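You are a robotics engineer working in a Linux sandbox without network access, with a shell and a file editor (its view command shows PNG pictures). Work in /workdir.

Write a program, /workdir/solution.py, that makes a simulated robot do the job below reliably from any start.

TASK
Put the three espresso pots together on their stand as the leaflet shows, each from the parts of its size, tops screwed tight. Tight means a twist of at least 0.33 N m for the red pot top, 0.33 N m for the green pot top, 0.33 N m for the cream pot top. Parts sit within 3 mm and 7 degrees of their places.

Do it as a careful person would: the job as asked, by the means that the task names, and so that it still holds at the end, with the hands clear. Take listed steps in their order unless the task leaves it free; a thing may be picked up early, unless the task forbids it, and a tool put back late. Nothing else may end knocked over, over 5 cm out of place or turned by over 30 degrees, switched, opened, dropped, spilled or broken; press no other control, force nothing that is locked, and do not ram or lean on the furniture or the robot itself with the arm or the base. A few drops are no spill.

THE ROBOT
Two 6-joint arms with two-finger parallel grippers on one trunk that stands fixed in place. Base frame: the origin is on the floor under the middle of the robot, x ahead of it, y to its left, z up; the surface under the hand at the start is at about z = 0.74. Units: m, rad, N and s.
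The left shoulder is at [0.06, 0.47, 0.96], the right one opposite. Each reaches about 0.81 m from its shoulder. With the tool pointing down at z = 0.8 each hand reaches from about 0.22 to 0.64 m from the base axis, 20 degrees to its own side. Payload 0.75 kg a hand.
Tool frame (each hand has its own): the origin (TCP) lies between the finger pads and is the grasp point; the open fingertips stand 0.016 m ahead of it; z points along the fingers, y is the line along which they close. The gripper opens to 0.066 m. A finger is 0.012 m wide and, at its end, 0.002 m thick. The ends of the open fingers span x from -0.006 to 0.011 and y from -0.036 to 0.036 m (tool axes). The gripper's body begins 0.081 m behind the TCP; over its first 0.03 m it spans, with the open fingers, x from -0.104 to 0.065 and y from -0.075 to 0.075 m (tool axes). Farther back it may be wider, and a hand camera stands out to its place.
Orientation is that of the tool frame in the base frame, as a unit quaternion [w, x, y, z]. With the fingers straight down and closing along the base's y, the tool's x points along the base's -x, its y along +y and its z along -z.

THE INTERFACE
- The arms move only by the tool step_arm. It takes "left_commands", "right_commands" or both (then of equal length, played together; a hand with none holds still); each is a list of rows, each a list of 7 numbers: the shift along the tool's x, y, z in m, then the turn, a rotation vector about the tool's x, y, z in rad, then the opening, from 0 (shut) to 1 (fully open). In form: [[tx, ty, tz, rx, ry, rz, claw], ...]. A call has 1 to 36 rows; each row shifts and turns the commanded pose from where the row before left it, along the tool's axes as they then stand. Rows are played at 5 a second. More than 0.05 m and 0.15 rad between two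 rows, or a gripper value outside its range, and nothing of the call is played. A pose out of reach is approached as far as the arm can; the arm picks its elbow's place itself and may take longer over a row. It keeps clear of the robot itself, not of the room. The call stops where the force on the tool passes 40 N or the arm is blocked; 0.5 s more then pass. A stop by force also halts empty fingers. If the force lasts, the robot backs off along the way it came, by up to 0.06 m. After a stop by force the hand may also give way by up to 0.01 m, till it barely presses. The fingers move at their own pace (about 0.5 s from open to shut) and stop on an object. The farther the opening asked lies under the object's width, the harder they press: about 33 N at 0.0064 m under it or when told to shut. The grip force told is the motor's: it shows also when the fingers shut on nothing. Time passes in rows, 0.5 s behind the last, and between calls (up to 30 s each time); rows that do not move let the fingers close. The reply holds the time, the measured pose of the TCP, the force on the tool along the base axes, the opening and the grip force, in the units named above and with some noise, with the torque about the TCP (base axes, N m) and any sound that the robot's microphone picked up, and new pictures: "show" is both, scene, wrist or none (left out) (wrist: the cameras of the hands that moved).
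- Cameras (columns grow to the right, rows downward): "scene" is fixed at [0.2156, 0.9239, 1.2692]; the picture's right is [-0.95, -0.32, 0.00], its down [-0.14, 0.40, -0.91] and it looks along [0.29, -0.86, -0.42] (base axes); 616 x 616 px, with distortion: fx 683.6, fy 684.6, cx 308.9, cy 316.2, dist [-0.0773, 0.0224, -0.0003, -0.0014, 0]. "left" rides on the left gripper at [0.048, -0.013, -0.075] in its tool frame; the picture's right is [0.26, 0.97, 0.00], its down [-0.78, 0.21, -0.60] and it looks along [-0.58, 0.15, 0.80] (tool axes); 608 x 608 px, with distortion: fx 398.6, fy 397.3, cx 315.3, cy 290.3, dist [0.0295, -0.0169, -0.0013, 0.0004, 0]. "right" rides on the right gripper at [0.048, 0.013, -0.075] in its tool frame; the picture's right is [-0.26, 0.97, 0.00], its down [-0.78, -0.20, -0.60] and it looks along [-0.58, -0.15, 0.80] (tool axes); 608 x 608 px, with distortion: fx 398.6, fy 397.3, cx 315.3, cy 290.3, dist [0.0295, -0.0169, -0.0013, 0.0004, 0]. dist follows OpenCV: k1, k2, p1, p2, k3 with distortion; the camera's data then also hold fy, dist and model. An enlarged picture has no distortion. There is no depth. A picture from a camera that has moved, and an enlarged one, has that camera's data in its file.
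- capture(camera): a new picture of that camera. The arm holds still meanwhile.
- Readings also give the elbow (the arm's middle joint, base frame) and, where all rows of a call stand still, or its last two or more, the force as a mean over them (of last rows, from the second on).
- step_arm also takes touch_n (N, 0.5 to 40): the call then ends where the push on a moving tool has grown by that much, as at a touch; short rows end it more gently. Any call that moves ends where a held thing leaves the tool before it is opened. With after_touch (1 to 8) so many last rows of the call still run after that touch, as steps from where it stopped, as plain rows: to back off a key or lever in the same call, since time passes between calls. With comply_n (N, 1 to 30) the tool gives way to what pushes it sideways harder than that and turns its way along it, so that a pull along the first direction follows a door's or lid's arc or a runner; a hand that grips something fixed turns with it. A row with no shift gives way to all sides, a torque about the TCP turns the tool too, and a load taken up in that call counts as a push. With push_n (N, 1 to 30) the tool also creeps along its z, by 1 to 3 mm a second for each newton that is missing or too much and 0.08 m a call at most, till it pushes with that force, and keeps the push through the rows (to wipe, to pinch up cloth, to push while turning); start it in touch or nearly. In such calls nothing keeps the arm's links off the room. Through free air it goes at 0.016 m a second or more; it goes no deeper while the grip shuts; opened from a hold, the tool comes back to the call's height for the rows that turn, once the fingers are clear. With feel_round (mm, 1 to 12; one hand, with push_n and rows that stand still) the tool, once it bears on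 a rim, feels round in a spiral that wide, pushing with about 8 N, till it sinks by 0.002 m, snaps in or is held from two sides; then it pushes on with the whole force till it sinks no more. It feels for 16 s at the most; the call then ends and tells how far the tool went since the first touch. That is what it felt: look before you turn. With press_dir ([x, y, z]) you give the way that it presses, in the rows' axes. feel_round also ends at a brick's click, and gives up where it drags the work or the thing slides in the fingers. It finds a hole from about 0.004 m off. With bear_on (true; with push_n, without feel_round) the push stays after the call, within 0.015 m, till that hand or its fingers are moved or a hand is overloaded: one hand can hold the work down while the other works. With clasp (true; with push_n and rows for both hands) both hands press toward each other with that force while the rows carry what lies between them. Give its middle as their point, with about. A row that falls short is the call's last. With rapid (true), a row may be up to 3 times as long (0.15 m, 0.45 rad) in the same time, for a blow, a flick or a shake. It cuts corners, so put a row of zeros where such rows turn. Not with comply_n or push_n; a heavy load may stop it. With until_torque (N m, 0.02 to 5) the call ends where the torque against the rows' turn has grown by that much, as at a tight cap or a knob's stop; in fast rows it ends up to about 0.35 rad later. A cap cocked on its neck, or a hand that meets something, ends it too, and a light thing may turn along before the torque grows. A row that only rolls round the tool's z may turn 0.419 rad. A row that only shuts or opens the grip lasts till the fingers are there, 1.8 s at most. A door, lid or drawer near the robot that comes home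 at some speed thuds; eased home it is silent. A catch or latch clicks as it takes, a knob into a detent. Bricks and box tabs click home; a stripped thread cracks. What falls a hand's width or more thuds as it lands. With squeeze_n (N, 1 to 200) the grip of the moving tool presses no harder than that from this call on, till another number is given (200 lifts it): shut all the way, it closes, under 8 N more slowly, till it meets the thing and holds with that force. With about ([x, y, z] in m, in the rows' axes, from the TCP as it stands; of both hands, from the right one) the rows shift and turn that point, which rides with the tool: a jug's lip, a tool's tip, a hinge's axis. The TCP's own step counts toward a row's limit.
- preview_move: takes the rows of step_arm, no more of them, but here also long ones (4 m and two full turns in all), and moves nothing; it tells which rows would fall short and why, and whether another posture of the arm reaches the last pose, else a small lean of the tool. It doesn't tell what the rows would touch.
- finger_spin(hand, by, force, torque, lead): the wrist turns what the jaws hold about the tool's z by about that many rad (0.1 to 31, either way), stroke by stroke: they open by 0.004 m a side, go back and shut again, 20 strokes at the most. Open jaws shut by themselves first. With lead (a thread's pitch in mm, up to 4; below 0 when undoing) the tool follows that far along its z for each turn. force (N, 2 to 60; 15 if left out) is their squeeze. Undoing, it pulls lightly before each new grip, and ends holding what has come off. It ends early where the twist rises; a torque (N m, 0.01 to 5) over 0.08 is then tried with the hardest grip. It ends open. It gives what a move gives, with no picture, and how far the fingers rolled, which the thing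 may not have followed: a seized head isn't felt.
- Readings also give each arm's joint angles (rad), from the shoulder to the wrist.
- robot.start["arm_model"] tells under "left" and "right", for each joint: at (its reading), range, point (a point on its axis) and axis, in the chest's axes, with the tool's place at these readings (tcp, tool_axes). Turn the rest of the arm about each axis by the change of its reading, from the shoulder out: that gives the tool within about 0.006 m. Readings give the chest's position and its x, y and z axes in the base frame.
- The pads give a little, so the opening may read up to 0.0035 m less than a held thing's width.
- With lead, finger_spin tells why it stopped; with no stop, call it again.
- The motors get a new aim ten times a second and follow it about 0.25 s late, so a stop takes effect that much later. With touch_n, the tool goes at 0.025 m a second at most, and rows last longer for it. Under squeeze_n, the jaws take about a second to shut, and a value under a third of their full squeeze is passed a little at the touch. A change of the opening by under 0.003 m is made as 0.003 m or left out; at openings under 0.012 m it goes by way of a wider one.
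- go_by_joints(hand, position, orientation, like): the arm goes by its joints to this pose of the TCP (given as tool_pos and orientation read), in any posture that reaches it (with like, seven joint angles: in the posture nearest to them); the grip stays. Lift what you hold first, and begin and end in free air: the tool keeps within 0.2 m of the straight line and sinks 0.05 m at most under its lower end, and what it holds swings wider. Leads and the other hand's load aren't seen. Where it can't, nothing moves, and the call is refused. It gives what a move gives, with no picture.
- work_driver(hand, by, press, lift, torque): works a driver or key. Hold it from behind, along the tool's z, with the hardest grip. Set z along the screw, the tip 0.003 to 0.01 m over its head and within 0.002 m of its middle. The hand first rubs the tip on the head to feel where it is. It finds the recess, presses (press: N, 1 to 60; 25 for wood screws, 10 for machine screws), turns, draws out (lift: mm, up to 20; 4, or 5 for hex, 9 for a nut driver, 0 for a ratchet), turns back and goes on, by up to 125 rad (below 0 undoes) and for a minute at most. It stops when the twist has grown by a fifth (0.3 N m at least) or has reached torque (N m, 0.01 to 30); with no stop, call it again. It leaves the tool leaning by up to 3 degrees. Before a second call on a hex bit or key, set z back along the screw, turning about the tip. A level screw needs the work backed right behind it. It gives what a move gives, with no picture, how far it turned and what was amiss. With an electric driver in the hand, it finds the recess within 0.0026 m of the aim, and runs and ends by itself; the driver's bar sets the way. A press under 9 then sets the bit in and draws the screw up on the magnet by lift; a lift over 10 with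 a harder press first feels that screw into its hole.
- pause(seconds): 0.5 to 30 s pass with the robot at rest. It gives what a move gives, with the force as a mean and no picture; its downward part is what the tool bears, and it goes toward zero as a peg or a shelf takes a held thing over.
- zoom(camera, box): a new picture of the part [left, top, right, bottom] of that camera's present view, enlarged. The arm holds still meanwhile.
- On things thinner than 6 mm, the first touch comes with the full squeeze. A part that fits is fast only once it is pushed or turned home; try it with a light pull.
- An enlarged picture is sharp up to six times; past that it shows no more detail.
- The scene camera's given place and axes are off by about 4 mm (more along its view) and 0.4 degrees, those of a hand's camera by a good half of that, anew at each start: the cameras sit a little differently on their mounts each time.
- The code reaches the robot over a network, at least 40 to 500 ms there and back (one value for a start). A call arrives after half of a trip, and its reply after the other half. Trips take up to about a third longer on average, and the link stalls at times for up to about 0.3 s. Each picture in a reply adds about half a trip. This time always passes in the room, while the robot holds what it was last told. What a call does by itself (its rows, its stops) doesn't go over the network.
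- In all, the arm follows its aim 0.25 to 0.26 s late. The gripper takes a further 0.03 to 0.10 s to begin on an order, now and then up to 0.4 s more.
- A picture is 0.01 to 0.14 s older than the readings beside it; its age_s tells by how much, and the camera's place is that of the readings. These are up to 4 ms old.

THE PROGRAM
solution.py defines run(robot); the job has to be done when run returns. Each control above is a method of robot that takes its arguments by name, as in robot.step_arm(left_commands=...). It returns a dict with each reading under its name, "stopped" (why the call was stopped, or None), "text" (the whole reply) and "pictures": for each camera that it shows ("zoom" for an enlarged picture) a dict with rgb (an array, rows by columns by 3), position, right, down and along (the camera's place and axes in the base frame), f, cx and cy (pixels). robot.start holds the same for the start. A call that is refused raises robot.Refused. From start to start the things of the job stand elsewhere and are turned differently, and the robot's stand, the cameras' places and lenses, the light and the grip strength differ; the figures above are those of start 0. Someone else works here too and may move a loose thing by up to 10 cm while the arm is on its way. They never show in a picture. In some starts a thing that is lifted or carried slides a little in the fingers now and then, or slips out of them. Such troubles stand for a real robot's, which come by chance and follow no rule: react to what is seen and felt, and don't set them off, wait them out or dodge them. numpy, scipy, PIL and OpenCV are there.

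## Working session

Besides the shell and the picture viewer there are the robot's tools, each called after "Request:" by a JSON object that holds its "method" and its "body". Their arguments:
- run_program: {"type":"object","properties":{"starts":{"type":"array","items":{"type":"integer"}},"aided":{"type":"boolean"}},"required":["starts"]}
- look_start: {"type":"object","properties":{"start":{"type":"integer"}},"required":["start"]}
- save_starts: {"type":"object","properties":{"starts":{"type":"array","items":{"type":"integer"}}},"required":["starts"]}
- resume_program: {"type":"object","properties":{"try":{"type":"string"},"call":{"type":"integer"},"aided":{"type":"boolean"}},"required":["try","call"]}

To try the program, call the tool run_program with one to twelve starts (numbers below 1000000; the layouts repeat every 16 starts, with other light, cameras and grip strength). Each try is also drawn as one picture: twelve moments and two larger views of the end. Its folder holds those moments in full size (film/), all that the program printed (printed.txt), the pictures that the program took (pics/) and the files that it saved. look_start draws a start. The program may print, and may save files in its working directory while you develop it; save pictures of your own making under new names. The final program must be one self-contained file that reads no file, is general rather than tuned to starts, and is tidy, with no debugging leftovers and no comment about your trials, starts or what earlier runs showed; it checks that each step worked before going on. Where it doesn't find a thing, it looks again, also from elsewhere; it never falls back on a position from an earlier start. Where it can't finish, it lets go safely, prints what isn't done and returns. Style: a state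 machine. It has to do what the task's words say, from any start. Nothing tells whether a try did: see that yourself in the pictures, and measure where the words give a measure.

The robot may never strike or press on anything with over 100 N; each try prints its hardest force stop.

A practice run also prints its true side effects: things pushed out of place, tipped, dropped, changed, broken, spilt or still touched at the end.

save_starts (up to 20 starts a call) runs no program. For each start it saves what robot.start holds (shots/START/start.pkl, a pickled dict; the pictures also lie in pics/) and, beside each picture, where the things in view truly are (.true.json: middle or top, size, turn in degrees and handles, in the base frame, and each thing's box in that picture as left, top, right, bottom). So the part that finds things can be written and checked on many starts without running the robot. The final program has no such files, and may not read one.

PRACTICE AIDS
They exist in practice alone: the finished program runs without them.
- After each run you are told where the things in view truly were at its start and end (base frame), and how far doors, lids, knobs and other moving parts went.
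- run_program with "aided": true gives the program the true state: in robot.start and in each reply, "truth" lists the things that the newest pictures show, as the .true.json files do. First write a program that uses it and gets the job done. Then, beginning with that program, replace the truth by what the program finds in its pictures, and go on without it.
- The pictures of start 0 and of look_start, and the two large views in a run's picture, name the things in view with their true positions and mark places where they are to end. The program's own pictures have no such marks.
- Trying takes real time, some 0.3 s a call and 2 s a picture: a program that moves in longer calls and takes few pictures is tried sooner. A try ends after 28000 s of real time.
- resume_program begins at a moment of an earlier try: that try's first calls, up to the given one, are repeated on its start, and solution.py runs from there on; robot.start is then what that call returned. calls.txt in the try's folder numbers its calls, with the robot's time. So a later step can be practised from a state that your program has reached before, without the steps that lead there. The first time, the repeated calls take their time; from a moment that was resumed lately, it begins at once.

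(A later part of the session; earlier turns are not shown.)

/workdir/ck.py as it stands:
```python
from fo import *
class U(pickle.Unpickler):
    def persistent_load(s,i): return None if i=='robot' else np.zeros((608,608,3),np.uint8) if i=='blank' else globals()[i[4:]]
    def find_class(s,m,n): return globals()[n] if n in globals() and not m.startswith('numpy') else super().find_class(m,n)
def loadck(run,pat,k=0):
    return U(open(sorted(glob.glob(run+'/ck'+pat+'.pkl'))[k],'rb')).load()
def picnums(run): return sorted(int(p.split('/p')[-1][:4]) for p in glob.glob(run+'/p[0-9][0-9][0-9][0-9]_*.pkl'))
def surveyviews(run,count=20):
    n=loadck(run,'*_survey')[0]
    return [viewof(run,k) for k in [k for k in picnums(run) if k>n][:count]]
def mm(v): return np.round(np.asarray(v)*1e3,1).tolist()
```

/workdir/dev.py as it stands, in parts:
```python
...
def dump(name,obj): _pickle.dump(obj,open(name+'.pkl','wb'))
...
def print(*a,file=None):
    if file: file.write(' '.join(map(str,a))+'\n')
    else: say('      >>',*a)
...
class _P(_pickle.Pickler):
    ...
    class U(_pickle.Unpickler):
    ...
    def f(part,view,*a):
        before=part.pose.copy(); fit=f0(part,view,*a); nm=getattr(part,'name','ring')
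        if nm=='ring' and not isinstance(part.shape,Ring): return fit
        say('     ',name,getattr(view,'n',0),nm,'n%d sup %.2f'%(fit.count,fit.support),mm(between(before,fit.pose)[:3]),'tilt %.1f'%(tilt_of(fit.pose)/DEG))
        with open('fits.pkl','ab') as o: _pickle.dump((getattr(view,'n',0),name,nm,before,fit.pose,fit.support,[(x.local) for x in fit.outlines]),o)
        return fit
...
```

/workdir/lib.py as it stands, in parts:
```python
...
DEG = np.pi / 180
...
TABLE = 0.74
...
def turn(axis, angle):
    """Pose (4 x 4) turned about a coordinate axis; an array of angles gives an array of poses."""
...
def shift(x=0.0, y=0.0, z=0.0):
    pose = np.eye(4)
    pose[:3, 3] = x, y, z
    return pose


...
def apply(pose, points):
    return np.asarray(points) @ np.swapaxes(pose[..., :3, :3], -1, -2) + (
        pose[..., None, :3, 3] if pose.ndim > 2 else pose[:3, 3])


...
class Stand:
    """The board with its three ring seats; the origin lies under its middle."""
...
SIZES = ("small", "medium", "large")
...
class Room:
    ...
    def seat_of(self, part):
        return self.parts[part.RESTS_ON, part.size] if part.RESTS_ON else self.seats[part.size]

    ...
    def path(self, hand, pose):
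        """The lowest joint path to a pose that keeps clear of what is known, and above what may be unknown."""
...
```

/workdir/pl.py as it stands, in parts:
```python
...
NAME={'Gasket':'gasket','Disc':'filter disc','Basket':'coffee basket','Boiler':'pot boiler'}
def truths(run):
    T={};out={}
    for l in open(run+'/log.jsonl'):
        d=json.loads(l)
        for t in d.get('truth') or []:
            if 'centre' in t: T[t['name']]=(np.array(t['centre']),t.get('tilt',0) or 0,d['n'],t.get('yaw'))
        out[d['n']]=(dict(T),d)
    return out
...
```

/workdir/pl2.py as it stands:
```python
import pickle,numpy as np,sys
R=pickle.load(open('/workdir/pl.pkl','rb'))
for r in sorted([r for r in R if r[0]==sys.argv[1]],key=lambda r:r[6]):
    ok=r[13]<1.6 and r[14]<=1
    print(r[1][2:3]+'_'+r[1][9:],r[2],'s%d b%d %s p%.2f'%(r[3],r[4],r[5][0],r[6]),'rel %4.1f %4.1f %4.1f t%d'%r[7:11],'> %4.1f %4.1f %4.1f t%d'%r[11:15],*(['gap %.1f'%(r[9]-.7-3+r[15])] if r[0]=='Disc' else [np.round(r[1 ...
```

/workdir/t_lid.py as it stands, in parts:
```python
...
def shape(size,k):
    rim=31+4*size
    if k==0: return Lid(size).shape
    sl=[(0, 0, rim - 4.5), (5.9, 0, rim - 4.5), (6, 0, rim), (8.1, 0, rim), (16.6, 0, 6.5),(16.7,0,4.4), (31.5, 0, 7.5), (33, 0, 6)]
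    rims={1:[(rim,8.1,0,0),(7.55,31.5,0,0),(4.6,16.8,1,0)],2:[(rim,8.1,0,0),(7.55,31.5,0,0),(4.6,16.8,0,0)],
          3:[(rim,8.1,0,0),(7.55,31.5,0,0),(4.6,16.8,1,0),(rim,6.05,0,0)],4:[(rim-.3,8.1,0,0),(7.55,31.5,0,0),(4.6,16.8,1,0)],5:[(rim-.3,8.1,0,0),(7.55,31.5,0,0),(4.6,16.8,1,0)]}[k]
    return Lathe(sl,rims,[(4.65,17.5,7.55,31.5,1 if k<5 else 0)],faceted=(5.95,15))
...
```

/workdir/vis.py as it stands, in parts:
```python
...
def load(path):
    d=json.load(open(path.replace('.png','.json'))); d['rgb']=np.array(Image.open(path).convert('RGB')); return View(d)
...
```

```bash
cd /workdir; python3 pl2.py Basket | awk '{ if ($0 ~ /XX/ || NR%3==0) print }'; python3 - <<'E'
import pickle,numpy as np
R=pickle.load(open('/workdir/pl.pkl','rb'))
for k in('Basket','Gasket','Disc'):
  for s in('left','right'):
    for lo,hi in((0,.3),(.3,.62),(.62,2)):
        a=np.array([r[7:10] for r in R if r[0]==k and r[5]==s and lo<=r[6]<hi and abs(r[7])<4 and abs(r[8])<4])
        if len(a): print(k,s,lo,len(a),a.mean(0).round(2),a.std(0).round(2))
E
```

```text
9_76 280 s1 b0 r p0.10 rel  0.0  0.0 18.5 t0 > -0.8  0.6 -0.5 t0 [-1, 0, -1] [0, -1, 0] -0.8 
3_41 288 s0 b0 l p0.30 rel  0.8  0.6  8.5 t2 > -0.8 -0.6 -0.5 t0 [-2, 0, -1] [0, -2, 0] -0.8 
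9_75 204 s0 b0 r p0.30 rel -1.7  2.7 17.5 t6 > -1.7  2.7 10.5 t21 [-3, 0, -2] [0, -1, 1] -2.6 XX
9_78 212 s1 b0 r p0.30 rel -0.9  0.5 19.5 t0 >  0.0  0.0 -0.5 t0 [0, 0, 0] [0, -1, 1] -1.5 
3_35 362 s2 b0 r p0.40 rel  0.8  0.7 10.5 t1 > -1.4  0.1 -0.5 t0 [-2, 0, -2] [0, -1, -1] -0.7 
3_42 262 s0 b0 r p0.40 rel -0.1 -1.4  9.5 t1 >  0.0  0.0 -0.5 t0 [1, 0, -2] [1, 1, 0] -1.2 
9_68 267 s1 b0 r p0.40 rel -1.4 -0.1 15.5 t0 >  0.0  0.0 -0.5 t0 [0, 1, -1] [-1, -1, 2] -0.9 
9_78 193 s0 b0 r p0.40 rel  0.0  0.0 16.5 t1 > -0.7 -0.7 -0.5 t0 [-1, 0, -1] [0, 0, 2] -1.3 
3_42 324 s2 b0 r p0.50 rel  5.7 -2.8 13.5 t11 >  4.2 -2.8  9.5 t16 [0, -1, -1] [0, -1, -2] -1.2 XX
9_74 247 s2 b0 r p0.50 rel -0.7 -0.7 14.5 t0 >  0.7 -0.7 -0.5 t0 [-2, 0, 0] [0, -1, 0] -1.6 
9_75 229 s0 b1 r p0.50 rel -0.5  4.1 20.5 t21 > -1.1  2.8 10.5 t22 [7, 0, -5] [1, 11, -3] -3.5 XX
9_79 196 s0 b0 r p0.50 rel -0.2 -1.4 19.5 t1 >  1.4 -0.2 -0.5 t0 [-2, -1, -2] [0, -1, -1] -1.5 
3_0 242 s1 b0 r p0.60 rel  1.0 -0.3  7.5 t1 >  0.0  0.0 -0.5 t0 [2, 1, 1] [0, 1, 0] -1.5 
3_35 299 s1 b0 r p0.60 rel  5.0  0.4 10.5 t18 >  2.2  0.6  8.5 t19 [-1, 1, 0] [-1, 0, -1] -0.7 XX
9_76 213 s0 b0 r p0.60 rel -2.4  3.2 19.5 t5 > -2.4  3.2 10.5 t23 [1, 0, -2] [0, 2, 1] -2.0 XX
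3_0 207 s0 b2 r p0.70 rel  0.3  0.9  5.5 t1 >  0.0  0.0 -0.5 t0 [4, 0, 0] [0, 0, 0] -1.2 
3_40 411 s2 b0 r p0.70 rel  4.8 -1.5 10.5 t16 >  4.8 -1.5 10.5 t18 [-1, -1, 0] [0, 0, -1] -1.2 XX
3_41 314 s1 b0 r p0.70 rel  5.4 -1.6 14.5 t10 >  4.6 -2.1 11.5 t23 [-1, 0, 0] [0, 0, -1] -0.8 XX
9_69 207 s0 b0 r p0.70 rel -0.8 -0.7 15.5 t0 > -0.8 -0.7 -0.5 t0 [2, 0, -1] [0, 1, 0] -0.8 
9_73 236 s1 b0 r p0.70 rel  0.5 -1.9 17.5 t0 >  1.2 -0.7 -0.5 t0 [1, 0, -1] [0, 0, 0] -1.0 
9_77 247 s2 b0 r p0.70 rel  0.0  0.0 14.5 t0 > -0.8  0.6 -0.5 t0 [0, -1, -1] [0, 0, -1] -1.7 
3_35 271 s0 b0 l p0.80 rel  3.4  1.3 13.5 t6 >  0.0  0.0 -1.5 t0 [0, 0, -2] [0, 1, 0] -0.3 
3_41 553 s2 b0 l p0.80 rel -5.7  0.2 10.5 t18 > -5.7  0.2 10.5 t18 [0, 2, 0] [-1, 1, 2] -0.8 XX
8_51 193 s0 b0 l p0.80 rel  0.0  0.0 18.5 t0 >  0.5 -1.3 -0.5 t0 [0, 0, -2] [0, 0, -1] -0.7 
9_69 307 s2 b0 r p0.80 rel  0.8 -0.5 13.5 t1 >  0.0  0.0 -0.5 t0 [0, 0, -1] [0, 1, 0] -0.6 
9_75 256 s1 b0 r p0.80 rel -0.7 -0.7 16.5 t0 >  0.0  0.0 -0.5 t0 [2, 0, -1] [0, 1, -1] -0.7 
3_39 329 s1 b0 r p0.85 rel  3.9 -1.6 14.5 t10 >  3.9 -1.6 10.5 t21 [0, 0, 1] [-1, 0, -1] -1.0 XX
9_71 278 s1 b1 r p0.85 rel  0.0  0.0 16.5 t1 >  0.9 -0.3 -0.5 t0 [0, -1, 0] [0, 0, 0] -1.4 
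3_33 261 s2 b0 r p1.00 rel -4.9 -1.1  9.5 t17 >  1.0  0.2 -0.5 t0 [-1, 1, 2] [0, 0, 1] -0.7 
3_39 493 s2 b2 l p1.10 rel -1.2  7.0 14.5 t11 >  0.4  5.8 10.5 t19 [-1, 0, 3] [0, -1, 0] -1.4 XX
9_69 246 s1 b1 r p1.20 rel -2.0 -0.2 18.5 t2 > -3.1  0.7  9.5 t16 [-5, -1, 5] [1, -10, 0] -1.6 XX
9_72 242 s1 b0 r p1.40 rel -0.9 -1.1 19.5 t1 >  0.0  0.0 -0.5 t0 [1, -1, 1] [0, 1, -1] -1.6 
Basket left 0.3 3 [ 0.46  0.2  12.83] [0.25 1.17 3.09]
Basket left 0.62 8 [ 0.88  0.23 13.88] [1.11 0.43 3.94]
Basket right 0 4 [-0.19  0.17 15.  ] [0.76 0.34 4.39]
Basket right 0.3 27 [ 0.    0.1  14.09] [1.11 1.16 4.26]
Basket right 0.62 20 [ 0.04 -0.53 15.  ] [1.42 0.77 4.15]
Gasket left 0 3 [-0.21  0.26  4.42] [0.3  0.37 1.89]
Gasket left 0.3 3 [1.22 0.55 4.42] [0.71 0.2  0.94]
Gasket left 0.62 5 [0.74 0.17 5.35] [0.15 0.78 0.49]
Gasket right 0 12 [ 0.14 -0.11  4.92] [0.72 1.2  1.28]
Gasket right 0.3 23 [ 0.58 -0.14  4.84] [0.89 0.61 1.53]
Gasket right 0.62 10 [-0.01 -0.04  5.45] [1.27 0.77 1.62]
Disc left 0 3 [ 0.3  -0.12  4.  ] [0.7  0.64 2.16]
Disc left 0.3 7 [0.44 0.45 4.14] [1.17 0.82 1.55]
Disc left 0.62 5 [1.16 0.97 3.6 ] [0.94 0.47 0.8 ]
Disc right 0 12 [ 0.31 -0.25  4.58] [1.09 0.64 0.95]
Disc right 0.3 20 [ 0.48 -0.31  5.  ] [1.13 0.84 1.22]
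Disc right 0.62 11 [ 0.59 -0.45  5.09] [1.56 0.81 1.68]
```

```bash
cd /workdir; for r in runs/048_start5[17] runs/049*; do awk -v r=${r:5} '/==/{p=$4" "$5} /offset/{ if (c) {print r, p, "|", prev, " => ", $0; c=0}; prev=$0 } /  centre$/{c=1}' $r/dev.txt; done | sed -e 's/ \+/ /g; s/offset//g; s/yaw [-0-9.]* (0)//g; s/False True//g; s/True True/OK/; s/TRUE/T/g'; python3 pl2.py Disc | grep -c XX
```

```text
048_start51 small gasket |  [0.4, -0.2, 3.1] centre  T [1.0, 0.0, 1.8] tilt 4  =>  [-2.6, 2.2, 1.0] centre  T [-1.0, 0.0, 0.8] tilt 0 
048_start51 small gasket |  [-2.6, 2.2, 1.0] centre  T [-1.0, 0.0, 0.8] tilt 0  =>  [-1.2, 2.3, -0.0] choose OK T [-1.0, 0.0, 0.8] tilt 0 
048_start51 large gasket |  [0.6, 2.5, 2.5] centre  T [1.0, 0.0, 6.7] tilt 8  =>  [-2.3, 0.4, 6.4] centre  T [0.0, 0.0, 6.7] tilt 7 
048_start51 large gasket |  [-2.3, 0.4, 6.4] centre  T [0.0, 0.0, 6.7] tilt 7  =>  [-6.3, -2.9, 6.6] choose  T [-2.0, -4.0, 6.7] tilt 8 
049_start68 small gasket |  [-0.9, 0.3, 2.9] centre  T [-2.0, 1.0, 2.8] tilt 5  =>  [-0.8, -1.0, -0.0] choose OK T [0.0, 0.0, 0.8] tilt 0 
049_start68 large gasket |  [0.1, -0.0, 2.2] centre  T [0.0, 1.0, 1.7] tilt 2  =>  [-1.3, -1.3, -0.0] choose OK T [0.0, 1.0, 0.7] tilt 0 
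049_start68 small disc |  [-0.7, 2.4, 3.2] centre  T [1.0, 2.0, 3.0] tilt 5  =>  [1.3, 1.4, -0.0] choose OK T [1.0, 0.0, 1.0] tilt 0 
049_start69 small gasket |  [-1.6, -1.7, 2.2] centre  T [0.0, 0.0, 1.8] tilt 3  =>  [-0.9, -1.0, -0.0] choose OK T [0.0, 0.0, 0.8] tilt 0 
049_start69 medium gasket |  [-0.6, 0.4, 2.0] centre  T [-1.0, 1.0, 1.7] tilt 3  =>  [-0.8, 0.6, 2.2] centre  T [-1.0, 0.0, 1.7] tilt 3 
049_start69 medium gasket |  [-0.8, 0.6, 2.2] centre  T [-1.0, 0.0, 1.7] tilt 3  =>  [-1.2, 1.4, -0.0] choose OK T [-1.0, 1.0, 0.7] tilt 0 
049_start69 large gasket |  [0.6, 0.4, 2.7] centre  T [2.0, 1.0, 2.7] tilt 3  =>  [-3.0, -5.5, 4.0] choose  T [0.0, 0.0, 0.7] tilt 0 
049_start69 medium disc |  [-2.4, -2.5, -0.4] centre  T [-13.0, 65.0, -44.0] tilt 44  =>  [-0.4, -3.4, 0.4] choose  T [-10.0, 65.0, -46.0] tilt 38 
049_start70 small gasket |  [0.2, 0.5, 2.8] centre  T [2.0, 0.0, 2.8] tilt 5  =>  [-2.0, -1.3, -0.0] choose OK T [0.0, -1.0, 0.8] tilt 0 
049_start70 medium gasket |  [-4.6, 3.8, 2.2] centre  T [-5.0, 5.0, 1.7] tilt 9  =>  [-7.7, 2.2, 1.9] choose  T [-6.0, 2.0, 1.7] tilt 10 
049_start70 large disc |  [1.0, -0.3, 2.8] centre  T [-1.0, 1.0, 2.0] tilt 2  =>  [1.1, -0.1, -0.0] choose OK T [0.0, 0.0, 1.0] tilt 0 
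049_start71 large gasket |  [0.1, 0.5, 2.3] centre  T [2.0, 1.0, 2.7] tilt 3  =>  [0.2, -0.8, -0.0] choose OK T [1.0, 0.0, 0.7] tilt 0 
049_start71 small disc |  [-4.3, 1.9, 2.9] centre  T [-3.0, 2.0, 3.0] tilt 4  =>  [-5.6, 1.1, 2.8] centre  T [-3.0, -1.0, 2.0] tilt 4 
049_start71 small disc |  [-5.6, 1.1, 2.8] centre  T [-3.0, -1.0, 2.0] tilt 4  =>  [-3.3, 2.9, 1.6] choose  T [0.0, 1.0, 1.0] tilt 0 
049_start71 medium disc |  [-0.8, 2.2, 3.0] centre  T [1.0, 2.0, 3.0] tilt 4  =>  [0.0, -0.8, -0.0] choose OK T [1.0, 1.0, 1.0] tilt 0 
049_start71 small disc |  [0.5, 0.7, 3.1] centre  T [0.0, 1.0, 1.0] tilt 0  =>  [0.4, -0.5, -0.0] choose OK T [0.0, 0.0, 1.0] tilt 0 
049_start72 small gasket |  [0.5, 0.1, 3.7] centre  T [2.0, -2.0, 2.8] tilt 5  =>  [0.8, 0.2, 2.7] centre  T [1.0, 0.0, 0.8] tilt 0 
049_start72 small gasket |  [0.8, 0.2, 2.7] centre  T [1.0, 0.0, 0.8] tilt 0  =>  [0.2, -0.2, -0.0] choose OK T [1.0, 0.0, 0.8] tilt 0 
049_start73 medium gasket |  [-0.3, 0.3, 2.8] centre  T [1.0, 2.0, 2.7] tilt 4  =>  [-5.4, -0.2, 1.7] centre  T [1.0, 1.0, 0.7] tilt 0 
049_start73 medium gasket |  [-5.4, -0.2, 1.7] centre  T [1.0, 1.0, 0.7] tilt 0  =>  [-2.5, -0.4, -0.0] choose OK T [0.0, 1.0, 0.7] tilt 0 
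049_start73 large gasket |  [-0.0, 0.1, 2.1] centre  T [1.0, 0.0, 1.7] tilt 3  =>  [-0.2, 0.1, -0.0] choose OK T [0.0, 0.0, 0.7] tilt 0 
049_start74 large gasket |  [0.3, -0.0, 2.2] centre  T [0.0, 0.0, 0.7] tilt 0  =>  [-0.2, 0.3, -0.0] choose OK T [0.0, 0.0, 0.7] tilt 0 
049_start75 medium gasket |  [-0.2, -0.4, 2.3] centre  T [1.0, 0.0, 1.7] tilt 3  =>  [-0.0, 0.1, -0.0] choose OK T [1.0, 1.0, 0.7] tilt 0 
049_start77 small gasket |  [-2.3, -1.1, 1.9] centre  T [12.0, -13.0, -6.2] tilt 56  =>  [-3.4, 0.4, 0.3] centre  T [5.0, -11.0, -0.3] tilt 29 
049_start77 small gasket |  [-3.4, 0.4, 0.3] centre  T [5.0, -11.0, -0.3] tilt 29  =>  [-4.4, -0.6, -2.3] choose  T [1.0, -12.0, -0.3] tilt 30 
049_start78 small disc |  [2.7, -3.3, 2.8] centre  T [4.0, -4.0, 3.0] tilt 5  =>  [0.6, 0.4, -0.0] choose OK T [0.0, -1.0, 1.0] tilt 0 
049_start79 small gasket |  [0.6, -0.2, 2.5] centre  T [0.0, 1.0, 1.8] tilt 4  =>  [0.3, 0.4, -0.0] choose OK T [0.0, 0.0, 0.8] tilt 0 
049_start79 medium gasket |  [0.8, -0.3, 2.6] centre  T [1.0, 0.0, 2.7] tilt 4  =>  [-1.6, 0.3, -0.0] choose OK T [0.0, 0.0, 0.7] tilt 0 
19
```

```bash
cd /workdir; cat > ds.py <<'E'
"""datasets: verify / sight / held cases"""
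from pl import *
NAME.update(Lid='pot lid',Top='pot top')
def tname(p):
    k=type(p).__name__
    return '%s %s'%((('red','green','cream') if k in('Lid','Top') else SIZES)[p.size],NAME[k])
def build():
    D=[]
    for run in sorted(glob.glob('runs/043*')+glob.glob('runs/048_start5[17]')+glob.glob('runs/049*')+sum((glob.glob('runs/%s*'%a) for a in sys.argv[1:]),[])):
        L=truths(run); cks=sorted(glob.glob(run+'/ck*.pkl'),key=os.path.getmtime); P=picnums(run); F=fits(run)
        for c,nx in zip(cks,cks[1:]):
            st=c.split('_')[-1][:-4]
            if st not in('verify','sight','carry','lower','approach','align'): continue
            n0=int(os.path.basename(c)[2:6]); n1=int(os.path.basename(nx)[2:6])
            ns=[k for k in P if n0<k<=n1]
            if not ns: continue
            n,_,j=U(open(c,'rb')).load(); p=j.part
            T=L[ns[0]][0]
            D.append(dict(run=run,ck=c,state=st,ns=ns,kind=type(p).__name__,size=p.size,T={k:v for k,v in T.items() if SIZES[p.size] in k or ('red','green','cream')[p.size] in k or 'stand' in k},
                          fits=[f[:6] for f in F if f[0] in ns]))
    pickle.dump(D,open('ds.pkl','wb'))
def jobof(d):
    j=U(open(d['ck'],'rb')).load()[2]
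    for p in j.room.parts.values():
        q=type(p)(p.size); p.shape,p.held_shape=q.shape,q.held_shape
        for k,v in q.__dict__.items(): p.__dict__.setdefault(k,v)
    return j
def cases(state,*kinds): return [d for d in pickle.load(open('ds.pkl','rb')) if d['state']==state and (not kinds or d['kind'] in kinds)]
def tag(d): return '%s_%s/%d'%(d['run'][7],d['run'].split('start')[1],d['ns'][0])
def trel(d,j):
    """true offset of the part from its place, and true tilt"""
    p=j.part; T=d['T']; a=T.get(tname(p))
    if p.RESTS_ON is None:
        b=T.get('pot stand'); ref=apply(shift(*b[0][:2],TABLE)@turn(Z,b[3]*DEG),Stand.SEATS[p.size])+[0,0,p.shape.height/2]
    else:
        seat=j.room.seat_of(p); b=T.get(tname(seat))
        if b is None or a is None: return None,None
        ref=b[0]+[0,0,seat.shape.height/2+p.level+p.shape.height/2]
    return (None,None) if a is None else ((a[0]-ref)*1e3,a[1])
if __name__=='__main__': build()
E
time python3 ds.py; python3 - <<'E'
import pickle,collections
D=pickle.load(open('/workdir/ds.pkl','rb')); print(collections.Counter((d['state'],d['kind']) for d in D))
E
grep -n "def sheet" -A12 dv.py; grep -n "def drawo" -A10 dv.py
```

```text
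17:def sheet(ims,cols,size=None,out='v/a.png',labels=None):
18-    if size: ims=[cv2.resize(i,(size,int(size*i.shape[0]/i.shape[1])),interpolation=cv2.INTER_AREA if size<i.shape[1] else cv2.INTER_CUBIC) for i in ims]
19-    h=max(i.shape[0] for i in ims);w=max(i.shape[1] for i in ims);R=(len(ims)+cols-1)//cols
20-    M=np.zeros((h*R,w*cols,3),np.uint8)
21-    for k,i in enumerate(ims):
22-        M[k//cols*h:k//cols*h+i.shape[0],k%cols*w:k%cols*w+i.shape[1]]=i
23-        if labels is not None:
24-            cv2.putText(M,str(labels[k]),(k%cols*w+3,k//cols*h+13),0,.45,(0,0,0),3);cv2.putText(M,str(labels[k]),(k%cols*w+3,k//cols*h+13),0,.45,(255,255,0))
25-    Image.fromarray(M).save(out)
26-class R0: start=pickle.load(open('/workdir/shots/0/start.pkl','rb'))
9:def drawo(o,pose=None,im=None,k=1,col=(255,0,0)):
10-    v=o.view
11-    if im is None: im=cv2.resize(v.rgb,None,fx=k,fy=k,interpolation=cv2.INTER_CUBIC)
12-    px=o.pixels if pose is None else v.project(apply(pose,o.local))
13-    m=o.misses(pose) if pose is not None else o.offsets
14-    for u,s,e in zip((px+.5)*k-.5,o.strengths,m):
15-        cv2.circle(im,(int(u[0]*16),int(u[1]*16)),12,(0,0,255) if (s>2 and abs(e)<1.2) else col,-1,cv2.LINE_AA,4)
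16-    return im
17-def sheet(ims,cols,size=None,out='v/a.png',labels=None):
18-    if size: ims=[cv2.resize(i,(size,int(size*i.shape[0]/i.shape[1])),interpolation=cv2.INTER_AREA if size<i.shape[1] else cv2.INTER_CUBIC) for i in ims]
19-    h=max(i.shape[0] for i in ims);w=max(i.shape[1] for i in ims);R=(len(ims)+cols-1)//colsTraceback (most recent call last):
  File "/workdir/ds.py", line 40, in <module>
    if __name__=='__main__': build()
                             ~~~~~^^
  File "/workdir/ds.py", line 10, in build
    L=truths(run); cks=sorted(glob.glob(run+'/ck*.pkl'),key=os.path.getmtime); P=picnums(run); F=fits(run)
                                                                                                 ~~~~^^^^^
  File "/workdir/fo.py", line 5, in fits
    with open(run+'/fits.pkl','rb') as f:
         ~~~~^^^^^^^^^^^^^^^^^^^^^^
FileNotFoundError: [Errno 2] No such file or directory: 'runs/043_start43/fits.pkl'

real	0m3.594s
user	0m2.347s
sys	0m0.137s
Traceback (most recent call last):
  File "<stdin>", line 2, in <module>
FileNotFoundError: [Errno 2] No such file or directory: '/workdir/ds.pkl'
```

```bash
cd /workdir; ls; wc -l src/*; cat src/10_base.py src/20_arm.py
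```

```text
__pycache__
an.py
bias.py
both.sh
build.sh
cal2.py
cal3.pkl
cal3.py
ck.py
dev.py
devlib.py
dry.py
ds.py
dv.py
e1.py
e2.py
e3.py
e4.py
e5.py
e_hook.py
e_top.py
ed.py
exp.py
expl.py
fing.py
fitstand.py
fo.py
fs2.py
hy.py
kin.py
lag.pkl
lag0.py
lag1.py
lag2.py
leans.py
lib.py
ly.pkl
m0.py
mock.py
mon.sh
mont.py
p1.py
p2.py
p3.py
pics
pl.pkl
pl.py
pl2.py
quant.py
runs
sec.py
shapefit.py
shots
shp.py
side.py
solution.py
src
src_c10
src_c11
src_c12
src_c7
src_c9
st.py
st2.py
stand0.pkl
stand1.pkl
start0
stiff.py
sv.py
t_a.py
t_ang.py
t_bas.py
t_bas2.py
t_cov.py
t_cup.py
t_dbg.py
t_find.py
t_g.py
t_gz.py
t_han.py
t_leaf.py
t_lf2.py
t_lid.py
t_loc.py
t_ly.py
t_ly2.py
t_ly3.py
t_mem.py
t_mint.py
t_mos.py
t_no.py
t_plan.py
t_rank.py
t_ring.py
t_s43.py
t_show.py
t_stand.py
t_str.py
t_sv.py
t_sv2.py
t_sv3.py
t_top.py
t_tum.py
t_ver.py
t_ver2.py
t_wall.py
t_why.py
th.py
tp.pkl
tp.py
tp2.py
tq.py
truth.py
v
vis.py
zs.py
    88 src/10_base.py
   252 src/20_arm.py
   184 src/30_vision.py
   143 src/40_shapes.py
   263 src/42_parts.py
   310 src/45_search.py
   107 src/50_hand.py
   190 src/60_plan.py
   504 src/70_job.py
  2041 total
import itertools
from collections import namedtuple

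import cv2
import numpy as np
from scipy import fft, special
from scipy.spatial.transform import Rotation

MM = 0.001
DEG = np.pi / 180
X, Y, Z = 0, 1, 2
TABLE = 0.74
BOARD = TABLE + 8 * MM


class Trouble(Exception):
    """A step did not have the outcome that it should have."""


# ---------------------------------------------------------------- geometry

def turn(axis, angle):
    """Pose (4 x 4) turned about a coordinate axis; an array of angles gives an array of poses."""
    angle = np.asarray(angle, float)
    pose = np.zeros(angle.shape + (4, 4)) + np.eye(4)
    i, j = (axis + 1) % 3, (axis + 2) % 3
    pose[..., i, i] = pose[..., j, j] = np.cos(angle)
    pose[..., j, i] = np.sin(angle)
    pose[..., i, j] = -np.sin(angle)
    return pose


def shift(x=0.0, y=0.0, z=0.0):
    pose = np.eye(4)
    pose[:3, 3] = x, y, z
    return pose


def nudged(pose, step):
    """The pose shifted by step[:3] and turned about its own origin by step[3:], in the outer axes."""
    result = pose.copy()
    result[:3, 3] += step[:3]
    result[:3, :3] = cv2.Rodrigues(np.array(step[3:6], float))[0] @ pose[:3, :3]
    return result


def between(first, second):
    """The step that nudges the first pose into the second."""
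    twist = Rotation.from_matrix(second[:3, :3] @ first[:3, :3].T).as_rotvec()
    return np.r_[second[:3, 3] - first[:3, 3], twist]


def inverse(pose):
    return np.linalg.inv(pose)


def apply(pose, points):
    return np.asarray(points) @ np.swapaxes(pose[..., :3, :3], -1, -2) + (
        pose[..., None, :3, 3] if pose.ndim > 2 else pose[:3, 3])


def length(vectors):
    return np.linalg.norm(vectors, axis=-1)


def unit(vectors):
    return vectors / (length(vectors)[..., None] + 1e-12)


def wrapped(angle, period=2 * np.pi):
    return (angle + period / 2) % period - period / 2


def tilt_of(pose):
    return np.arccos(np.clip(pose[2, 2], -1, 1))


def lying(pose):
    return tilt_of(pose) > 45 * DEG


def yaw_of(pose):
    return np.arctan2(pose[1, 0] - pose[0, 1], pose[0, 0] + pose[1, 1])


def tool_down(heading, lean=0.0):
    """Tool pose with the fingers down, leant toward the heading and closing across it."""
    return turn(Z, heading) @ turn(Y, np.pi - lean)


# ---------------------------------------------------------------- the arms

UPPER_ARM, FOREARM, HAND, ELBOW_BEND = 0.3059, 0.3001, 0.1998, 0.196
FULL_OPENING = 66 * MM
REAL_JOINTS = [0, 1, 3, 4, 5, 6]
JOINT_RANGE = np.array([[-3.0, -1.7, 0.5, -2.95, 0.17, -3.0], [3.0, 1.205, 3.0, 2.95, 2.14, 3.0]])
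LAG = np.array([[-2, 0, -7, -1, -5, -2], [2, 6, 1, 1, -1, 2]]) * 1e-3
SHOULDER_LAG_PER_LEVER = np.array([-0.09, -0.025])
STIFFNESS = np.array([170, 275, 280, 75, 75, 14.0])
STEP_DOUBT = np.array([1.2, 1.5, 2.5, 2, 2.5, 3]) * 1e-3
REVERSAL_DOUBT = np.array([1.6, 9, 4, 2.2, 3.2, 3.5]) * 1e-3


class Arm:
    """Kinematics of one arm, and moves that allow for the sag and friction of its soft joints.

    Joint vectors are as the motors read them. Poses are true ones: they include the joint
    offsets, the flex and the base's misplacement that the calibration has found.
    """

    def __init__(self, robot, side):
        self.robot, self.side = robot, side
        self.mirror = -1 if side == "left" else 1
        self.signs = np.array([self.mirror, 1, 1, self.mirror, 1, self.mirror])
        start = robot.start
        self.shoulder = np.add(start["arm_model"][side]["point"][1], start["chest position"])
        self.offsets, self.flex, self.base = np.zeros(6), np.zeros(6), np.eye(4)
        self.trim = np.zeros(6)
        self.rising = np.ones(6, bool)
        self.claw = 1.0
        self.read(start)
        self.aim, self.lately = self.q.copy(), self.q
        tool = self.frames(self.q)[5]
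        self.mount = inverse(tool) @ camera_pose(start["pictures"][side])

    def frames(self, q):
        """The frame of each joint; the last is the tool's."""
        q = np.asarray(q)
        waist = shift(*self.shoulder) @ turn(Z, q[..., 0])
        upper = waist @ turn(Y, q[..., 1] + ELBOW_BEND)
        fore = upper @ shift(z=UPPER_ARM) @ turn(Y, q[..., 2] - ELBOW_BEND)
        roll = fore @ shift(z=FOREARM) @ turn(Z, q[..., 3])
        wrist = roll @ turn(Y, q[..., 4])
        return waist, upper, fore, roll, wrist, wrist @ shift(z=HAND) @ turn(Z, q[..., 5])

    def jacobian(self, q, point=(0, 0, 0)):
        """Motion of a point of the tool, and the tool's turn, per radian of each joint."""
        frames = self.frames(q)
        tip = (frames[5] @ shift(*point))[..., :3, 3]
        axes = np.stack([f[..., :3, k] for f, k in zip(frames, (Z, Y, Y, Z, Y, Z))], -2)
        levers = tip[..., None, :] - np.stack([f[..., :3, 3] for f in frames], -2)
        return np.swapaxes(np.concatenate([np.cross(axes, levers), axes], -1), -1, -2)

    def levers(self, q):
        return -self.jacobian(q)[..., 2, :]

    def pose(self, q=None):
        q = self.q if q is None else q
        return self.base @ self.frames(q + self.offsets + self.flex * self.levers(q))[5]

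    def solve(self, pose):
        """Joint angles of an ideal arm for a tool pose; NaN where it is out of reach."""
        wrist = pose[..., :3, 3] - HAND * pose[..., :3, 2] - self.shoulder
        waist = np.arctan2(wrist[..., 1], wrist[..., 0])
        out, up = np.hypot(wrist[..., 0], wrist[..., 1]), wrist[..., 2]
        cosine = (out ** 2 + up ** 2 - UPPER_ARM ** 2 - FOREARM ** 2) / (2 * UPPER_ARM * FOREARM)
        bend = np.arccos(np.where(np.abs(cosine) < 1, cosine, np.nan))
        upper = np.arctan2(out, up) - np.arctan2(FOREARM * np.sin(bend), UPPER_ARM + FOREARM * np.cos(bend))
        m = turn(Y, -upper - bend) @ turn(Z, -waist) @ pose
        return np.stack([waist, upper - ELBOW_BEND, bend + ELBOW_BEND,
                         np.arctan2(m[..., 1, 2], m[..., 0, 2]), np.arccos(np.clip(m[..., 2, 2], -1, 1)),
                         np.arctan2(m[..., 2, 1], -m[..., 2, 0])], -1)

    def joints(self, pose):
        """The readings at which the tool truly has this pose."""
        q = self.solve(inverse(self.base) @ pose) - self.offsets
        return q - self.flex * self.levers(q)

    def margin(self, q):
        """How far joint vectors stay within the usable range; negative if they do not."""
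        return np.nan_to_num(np.minimum(q - JOINT_RANGE[0], JOINT_RANGE[1] - q).min(-1), nan=-1.0)

    def read(self, reply):
        """Takes in the readings of a reply; the finely given TCP refines the coarse joint angles."""
        q = np.array(reply[self.side + "_joint angles"])[REAL_JOINTS] * self.signs
        slope = self.jacobian(q)[:3]
        miss = reply[self.side + "_tool_pos"] - self.frames(q)[5][:3, 3]
        self.q = q + slope.T @ np.linalg.solve(slope @ slope.T + 0.03 * np.eye(3), miss)
        self.opening, self.force = reply[self.side + "_opening"], length(reply[self.side + "_force"])
        self.twist = reply[self.side + "_wrist_torque"][Z]
        self.reply = reply
        return reply

    def lag(self, q, rising):
        """How far the command has to lead the joints while each of them rises or falls."""
        lag = np.where(rising, LAG[1], LAG[0])
        lag[1] += SHOULDER_LAG_PER_LEVER[int(rising[1])] * self.levers(q)[1]
        return lag

    def at_ease(self):
        """The command that keeps the arm where it is without a push."""
        return self.q + (self.lag(self.q, np.ones(6, bool)) + self.lag(self.q, np.zeros(6, bool))) / 2

    def rows(self, aims, claw):
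        """Rows for step_arm that take the commanded pose through these joint vectors."""
        rows = []
        poses = self.frames(np.vstack([self.aim, aims]))[5]
        for last, pose in zip(poses, poses[1:]):
            step = between(last, pose)
            count = int(max(length(step[:3]) / 0.049, length(step[3:]) / 0.148)) + 1
            for k in range(count):
                axes = nudged(last, step * k / count)[:3, :3]
                rows.append([*(step[:3] @ axes / count), *(step[3:] @ axes / count), claw])
        self.aim = np.array(aims[-1])
        return np.array(rows).tolist()

    def send(self, aims, **options):
        rows = self.rows(aims, self.claw)
        for first in range(0, len(rows), 36):
            command = {self.side + "_commands": rows[first:first + 36]}
            reply = self.read(self.robot.step_arm(**command, **options))
            self.lately = aims[max(length(aims - self.q).argmin() - 3, 0)]
            if reply["stopped"]:
                self.aim, self.trim, self.rising[1] = self.q.copy(), np.zeros(6), True
                raise Trouble(f"the {self.side} arm was stopped: {reply['stopped']}")
        return reply

    def synchronise(self):
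        """Makes the commanded pose known again by sending the arm to where it already is."""
        self.aim = self.at_ease()
        pose = self.frames(self.aim)[5]
        x, y, z, w = Rotation.from_matrix(pose[:3, :3]).as_quat()
        self.read(self.robot.go_by_joints(hand=self.side, position=pose[:3, 3].tolist(), orientation=[w, x, y, z],
                                          like=self.reply[self.side + "_joint angles"]))

    def paced(self, path, speed):
        """One joint vector a row along the path, with a gentle start and end."""
        poses = self.frames(path)[5]
        turned = length(np.diff(poses[:, :3, :3], axis=0).reshape(-1, 9)) / np.sqrt(2)
        cost = np.max([length(np.diff(poses[:, :3, 3], axis=0)) / 0.04, turned / 0.125,
                       np.abs(np.diff(path, axis=0)).max(1) / 0.2], axis=0) / speed
        cost = np.r_[0, np.cumsum(cost + 1e-9)]
        count = int(np.ceil(cost[-1] + 1.4))
        steps = np.minimum(np.minimum(np.arange(count), np.arange(count)[::-1]) + 1.0, 2.5)
        moments = np.cumsum(steps) / steps.sum() * cost[-1]
        return np.stack([np.interp(moments, cost, column) for column in path.T], 1)

    def order(self, q, point=(0, 0, 0), push=0):
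        """The command that holds the arm at q while a point of the tool pushes down with so many newtons."""
        return q + self.lag(q, self.rising) + self.trim - push * self.jacobian(q, point)[Z] / STIFFNESS

    def follow(self, path, speed=1.0, rest=0, point=(0, 0, 0), push=0):
        """Moves along a path of joint vectors. After a rest in free air, the lag that is left trims the next move."""
        if self.margin(path[1:]).min() < -0.04:
            raise Trouble(f"a pose is out of the {self.side} arm's reach")
        points = self.paced(path, speed)
        aims = []
        for step, q in zip(np.diff(np.vstack([path[0], points]), axis=0), points):
            self.rising = np.where(np.abs(step) > 3e-4, step > 0, self.rising)
            self.trim = self.trim * np.exp(-np.abs(step).max() / 0.2)
            aims.append(self.order(q, point, push))
        self.send(aims + aims[-1:] * rest)
        if rest and not push:
            self.learn_trim()

    def press(self, q, point, pushes, opening):
        """Stays at q, sets the fingers, and pushes down with each force in turn."""
        self.open_to(opening)
        self.send([self.order(q, point, push) for push in pushes])

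    def learn_trim(self):
        self.trim = np.clip(self.aim - self.q - self.lag(self.q, self.rising), -0.025, 0.025)

    def straight(self, *poses):
        """Joint path along straight lines from the present pose through the poses."""
        corners = [self.pose(), *poses]
        return self.joints(np.array([corners[0]] + [
            nudged(a, between(a, b) * share) for a, b in zip(corners, corners[1:]) for share in np.linspace(0.1, 1, 10)]))

    def glide(self, *poses, **options):
        self.follow(self.straight(*poses), **options)

    def withdraw(self, step, speed=0.4):
        """Shifts the tool by a step, or as much of it as the arm can."""
        path = self.straight(shift(*step) @ self.pose())
        able = np.cumprod(self.margin(path[1:]) > -0.04).sum()
        if able:
            self.follow(path[:able + 1], speed)

    def miss(self, pose, point):
        """The step that takes a point of the tool to where this pose has it."""
        return between(self.pose() @ shift(*point), pose @ shift(*point))

    def inch(self, step, point, scale):
        """A small step of a point of the tool, by the joints that are the least likely to stick or jump."""
        slope, wanted = self.jacobian(self.q, point) / scale[:, None], step / scale
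        best, least = np.zeros(6), np.inf
        for chosen in map(np.array, itertools.product((False, True), repeat=6)):
            if chosen.any():
                change = np.zeros(6)
                change[chosen] = np.linalg.lstsq(slope[:, chosen], wanted, rcond=None)[0]
                doubt = np.where((change > 0) == self.rising, STEP_DOUBT, REVERSAL_DOUBT) + 0.1 * np.abs(change)
                cost = np.sum((wanted - slope @ change) ** 2) + 0.5 * np.sum((doubt * length(slope.T))[chosen] ** 2)
                if cost < least:
                    best, least = change, cost
        rising = np.where(best != 0, best > 0, self.rising)
        aim = self.aim + best + self.lag(self.q, rising) - self.lag(self.q, self.rising)
        self.rising = rising
        self.send([aim])

    def settle(self, pose, point=(0, 0, 0), across=0.4 * MM, along=0.7 * MM, tries=8, lifting=True):
        """Inches through free air until a point of the tool is where this pose has it; less strictly with each try."""
        scale = np.array([across, across, along, 0.025, 0.025, 0.05])
        for count in range(tries + 1):
            miss = self.miss(pose, point)
            miss[Z] = miss[Z] if lifting else min(miss[Z], 1 * MM)
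            close = abs(miss[Z]) < along and max(length(miss[:2]) / across, *np.abs(miss / scale)[3:]) < 1 + 0.06 * count
            if close or count == tries:
                self.learn_trim()
                return close
            self.inch(miss, point, scale)

    def sink(self, pose, point, stride=3 * MM):
        """Lowers a point of the tool straight toward its place, and ends its push. False if it is held up on the way."""
        scale = np.array([0.4 * MM, 0.4 * MM, 1 * MM, 0.03, 0.03, 0.06])
        owed = 0.0
        while True:
            miss = self.miss(pose, point)
            if miss[Z] > -0.5 * MM or owed > (6.5 if miss[Z] < -2 * MM else 2.5) * MM:
                break
            step = min(stride, 1 * MM - miss[Z])
            self.inch(np.r_[miss[:2], -step, miss[3:]], point, scale)
            owed = max(0.0, 0.9 * owed + step - (self.miss(pose, point)[Z] - miss[Z]))
        if owed > 1.5 * MM:
            self.send([self.at_ease()])
        return self.miss(pose, point)[Z] > -4.2 * MM

    def open_to(self, opening):
        """Sets the opening that the fingers take with the next move."""
        self.claw = float(np.clip(opening / FULL_OPENING, 0, 1))

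    def grip(self, opening, rest=0, **options):
        self.open_to(opening)
        return self.send([self.aim] * (1 + rest), **options)


def camera_pose(picture):
    pose = shift(*picture["position"])
    pose[:3, :3] = Rotation.from_matrix(np.array([picture[k] for k in ("right", "down", "along")]).T).as_matrix()
    return pose
```

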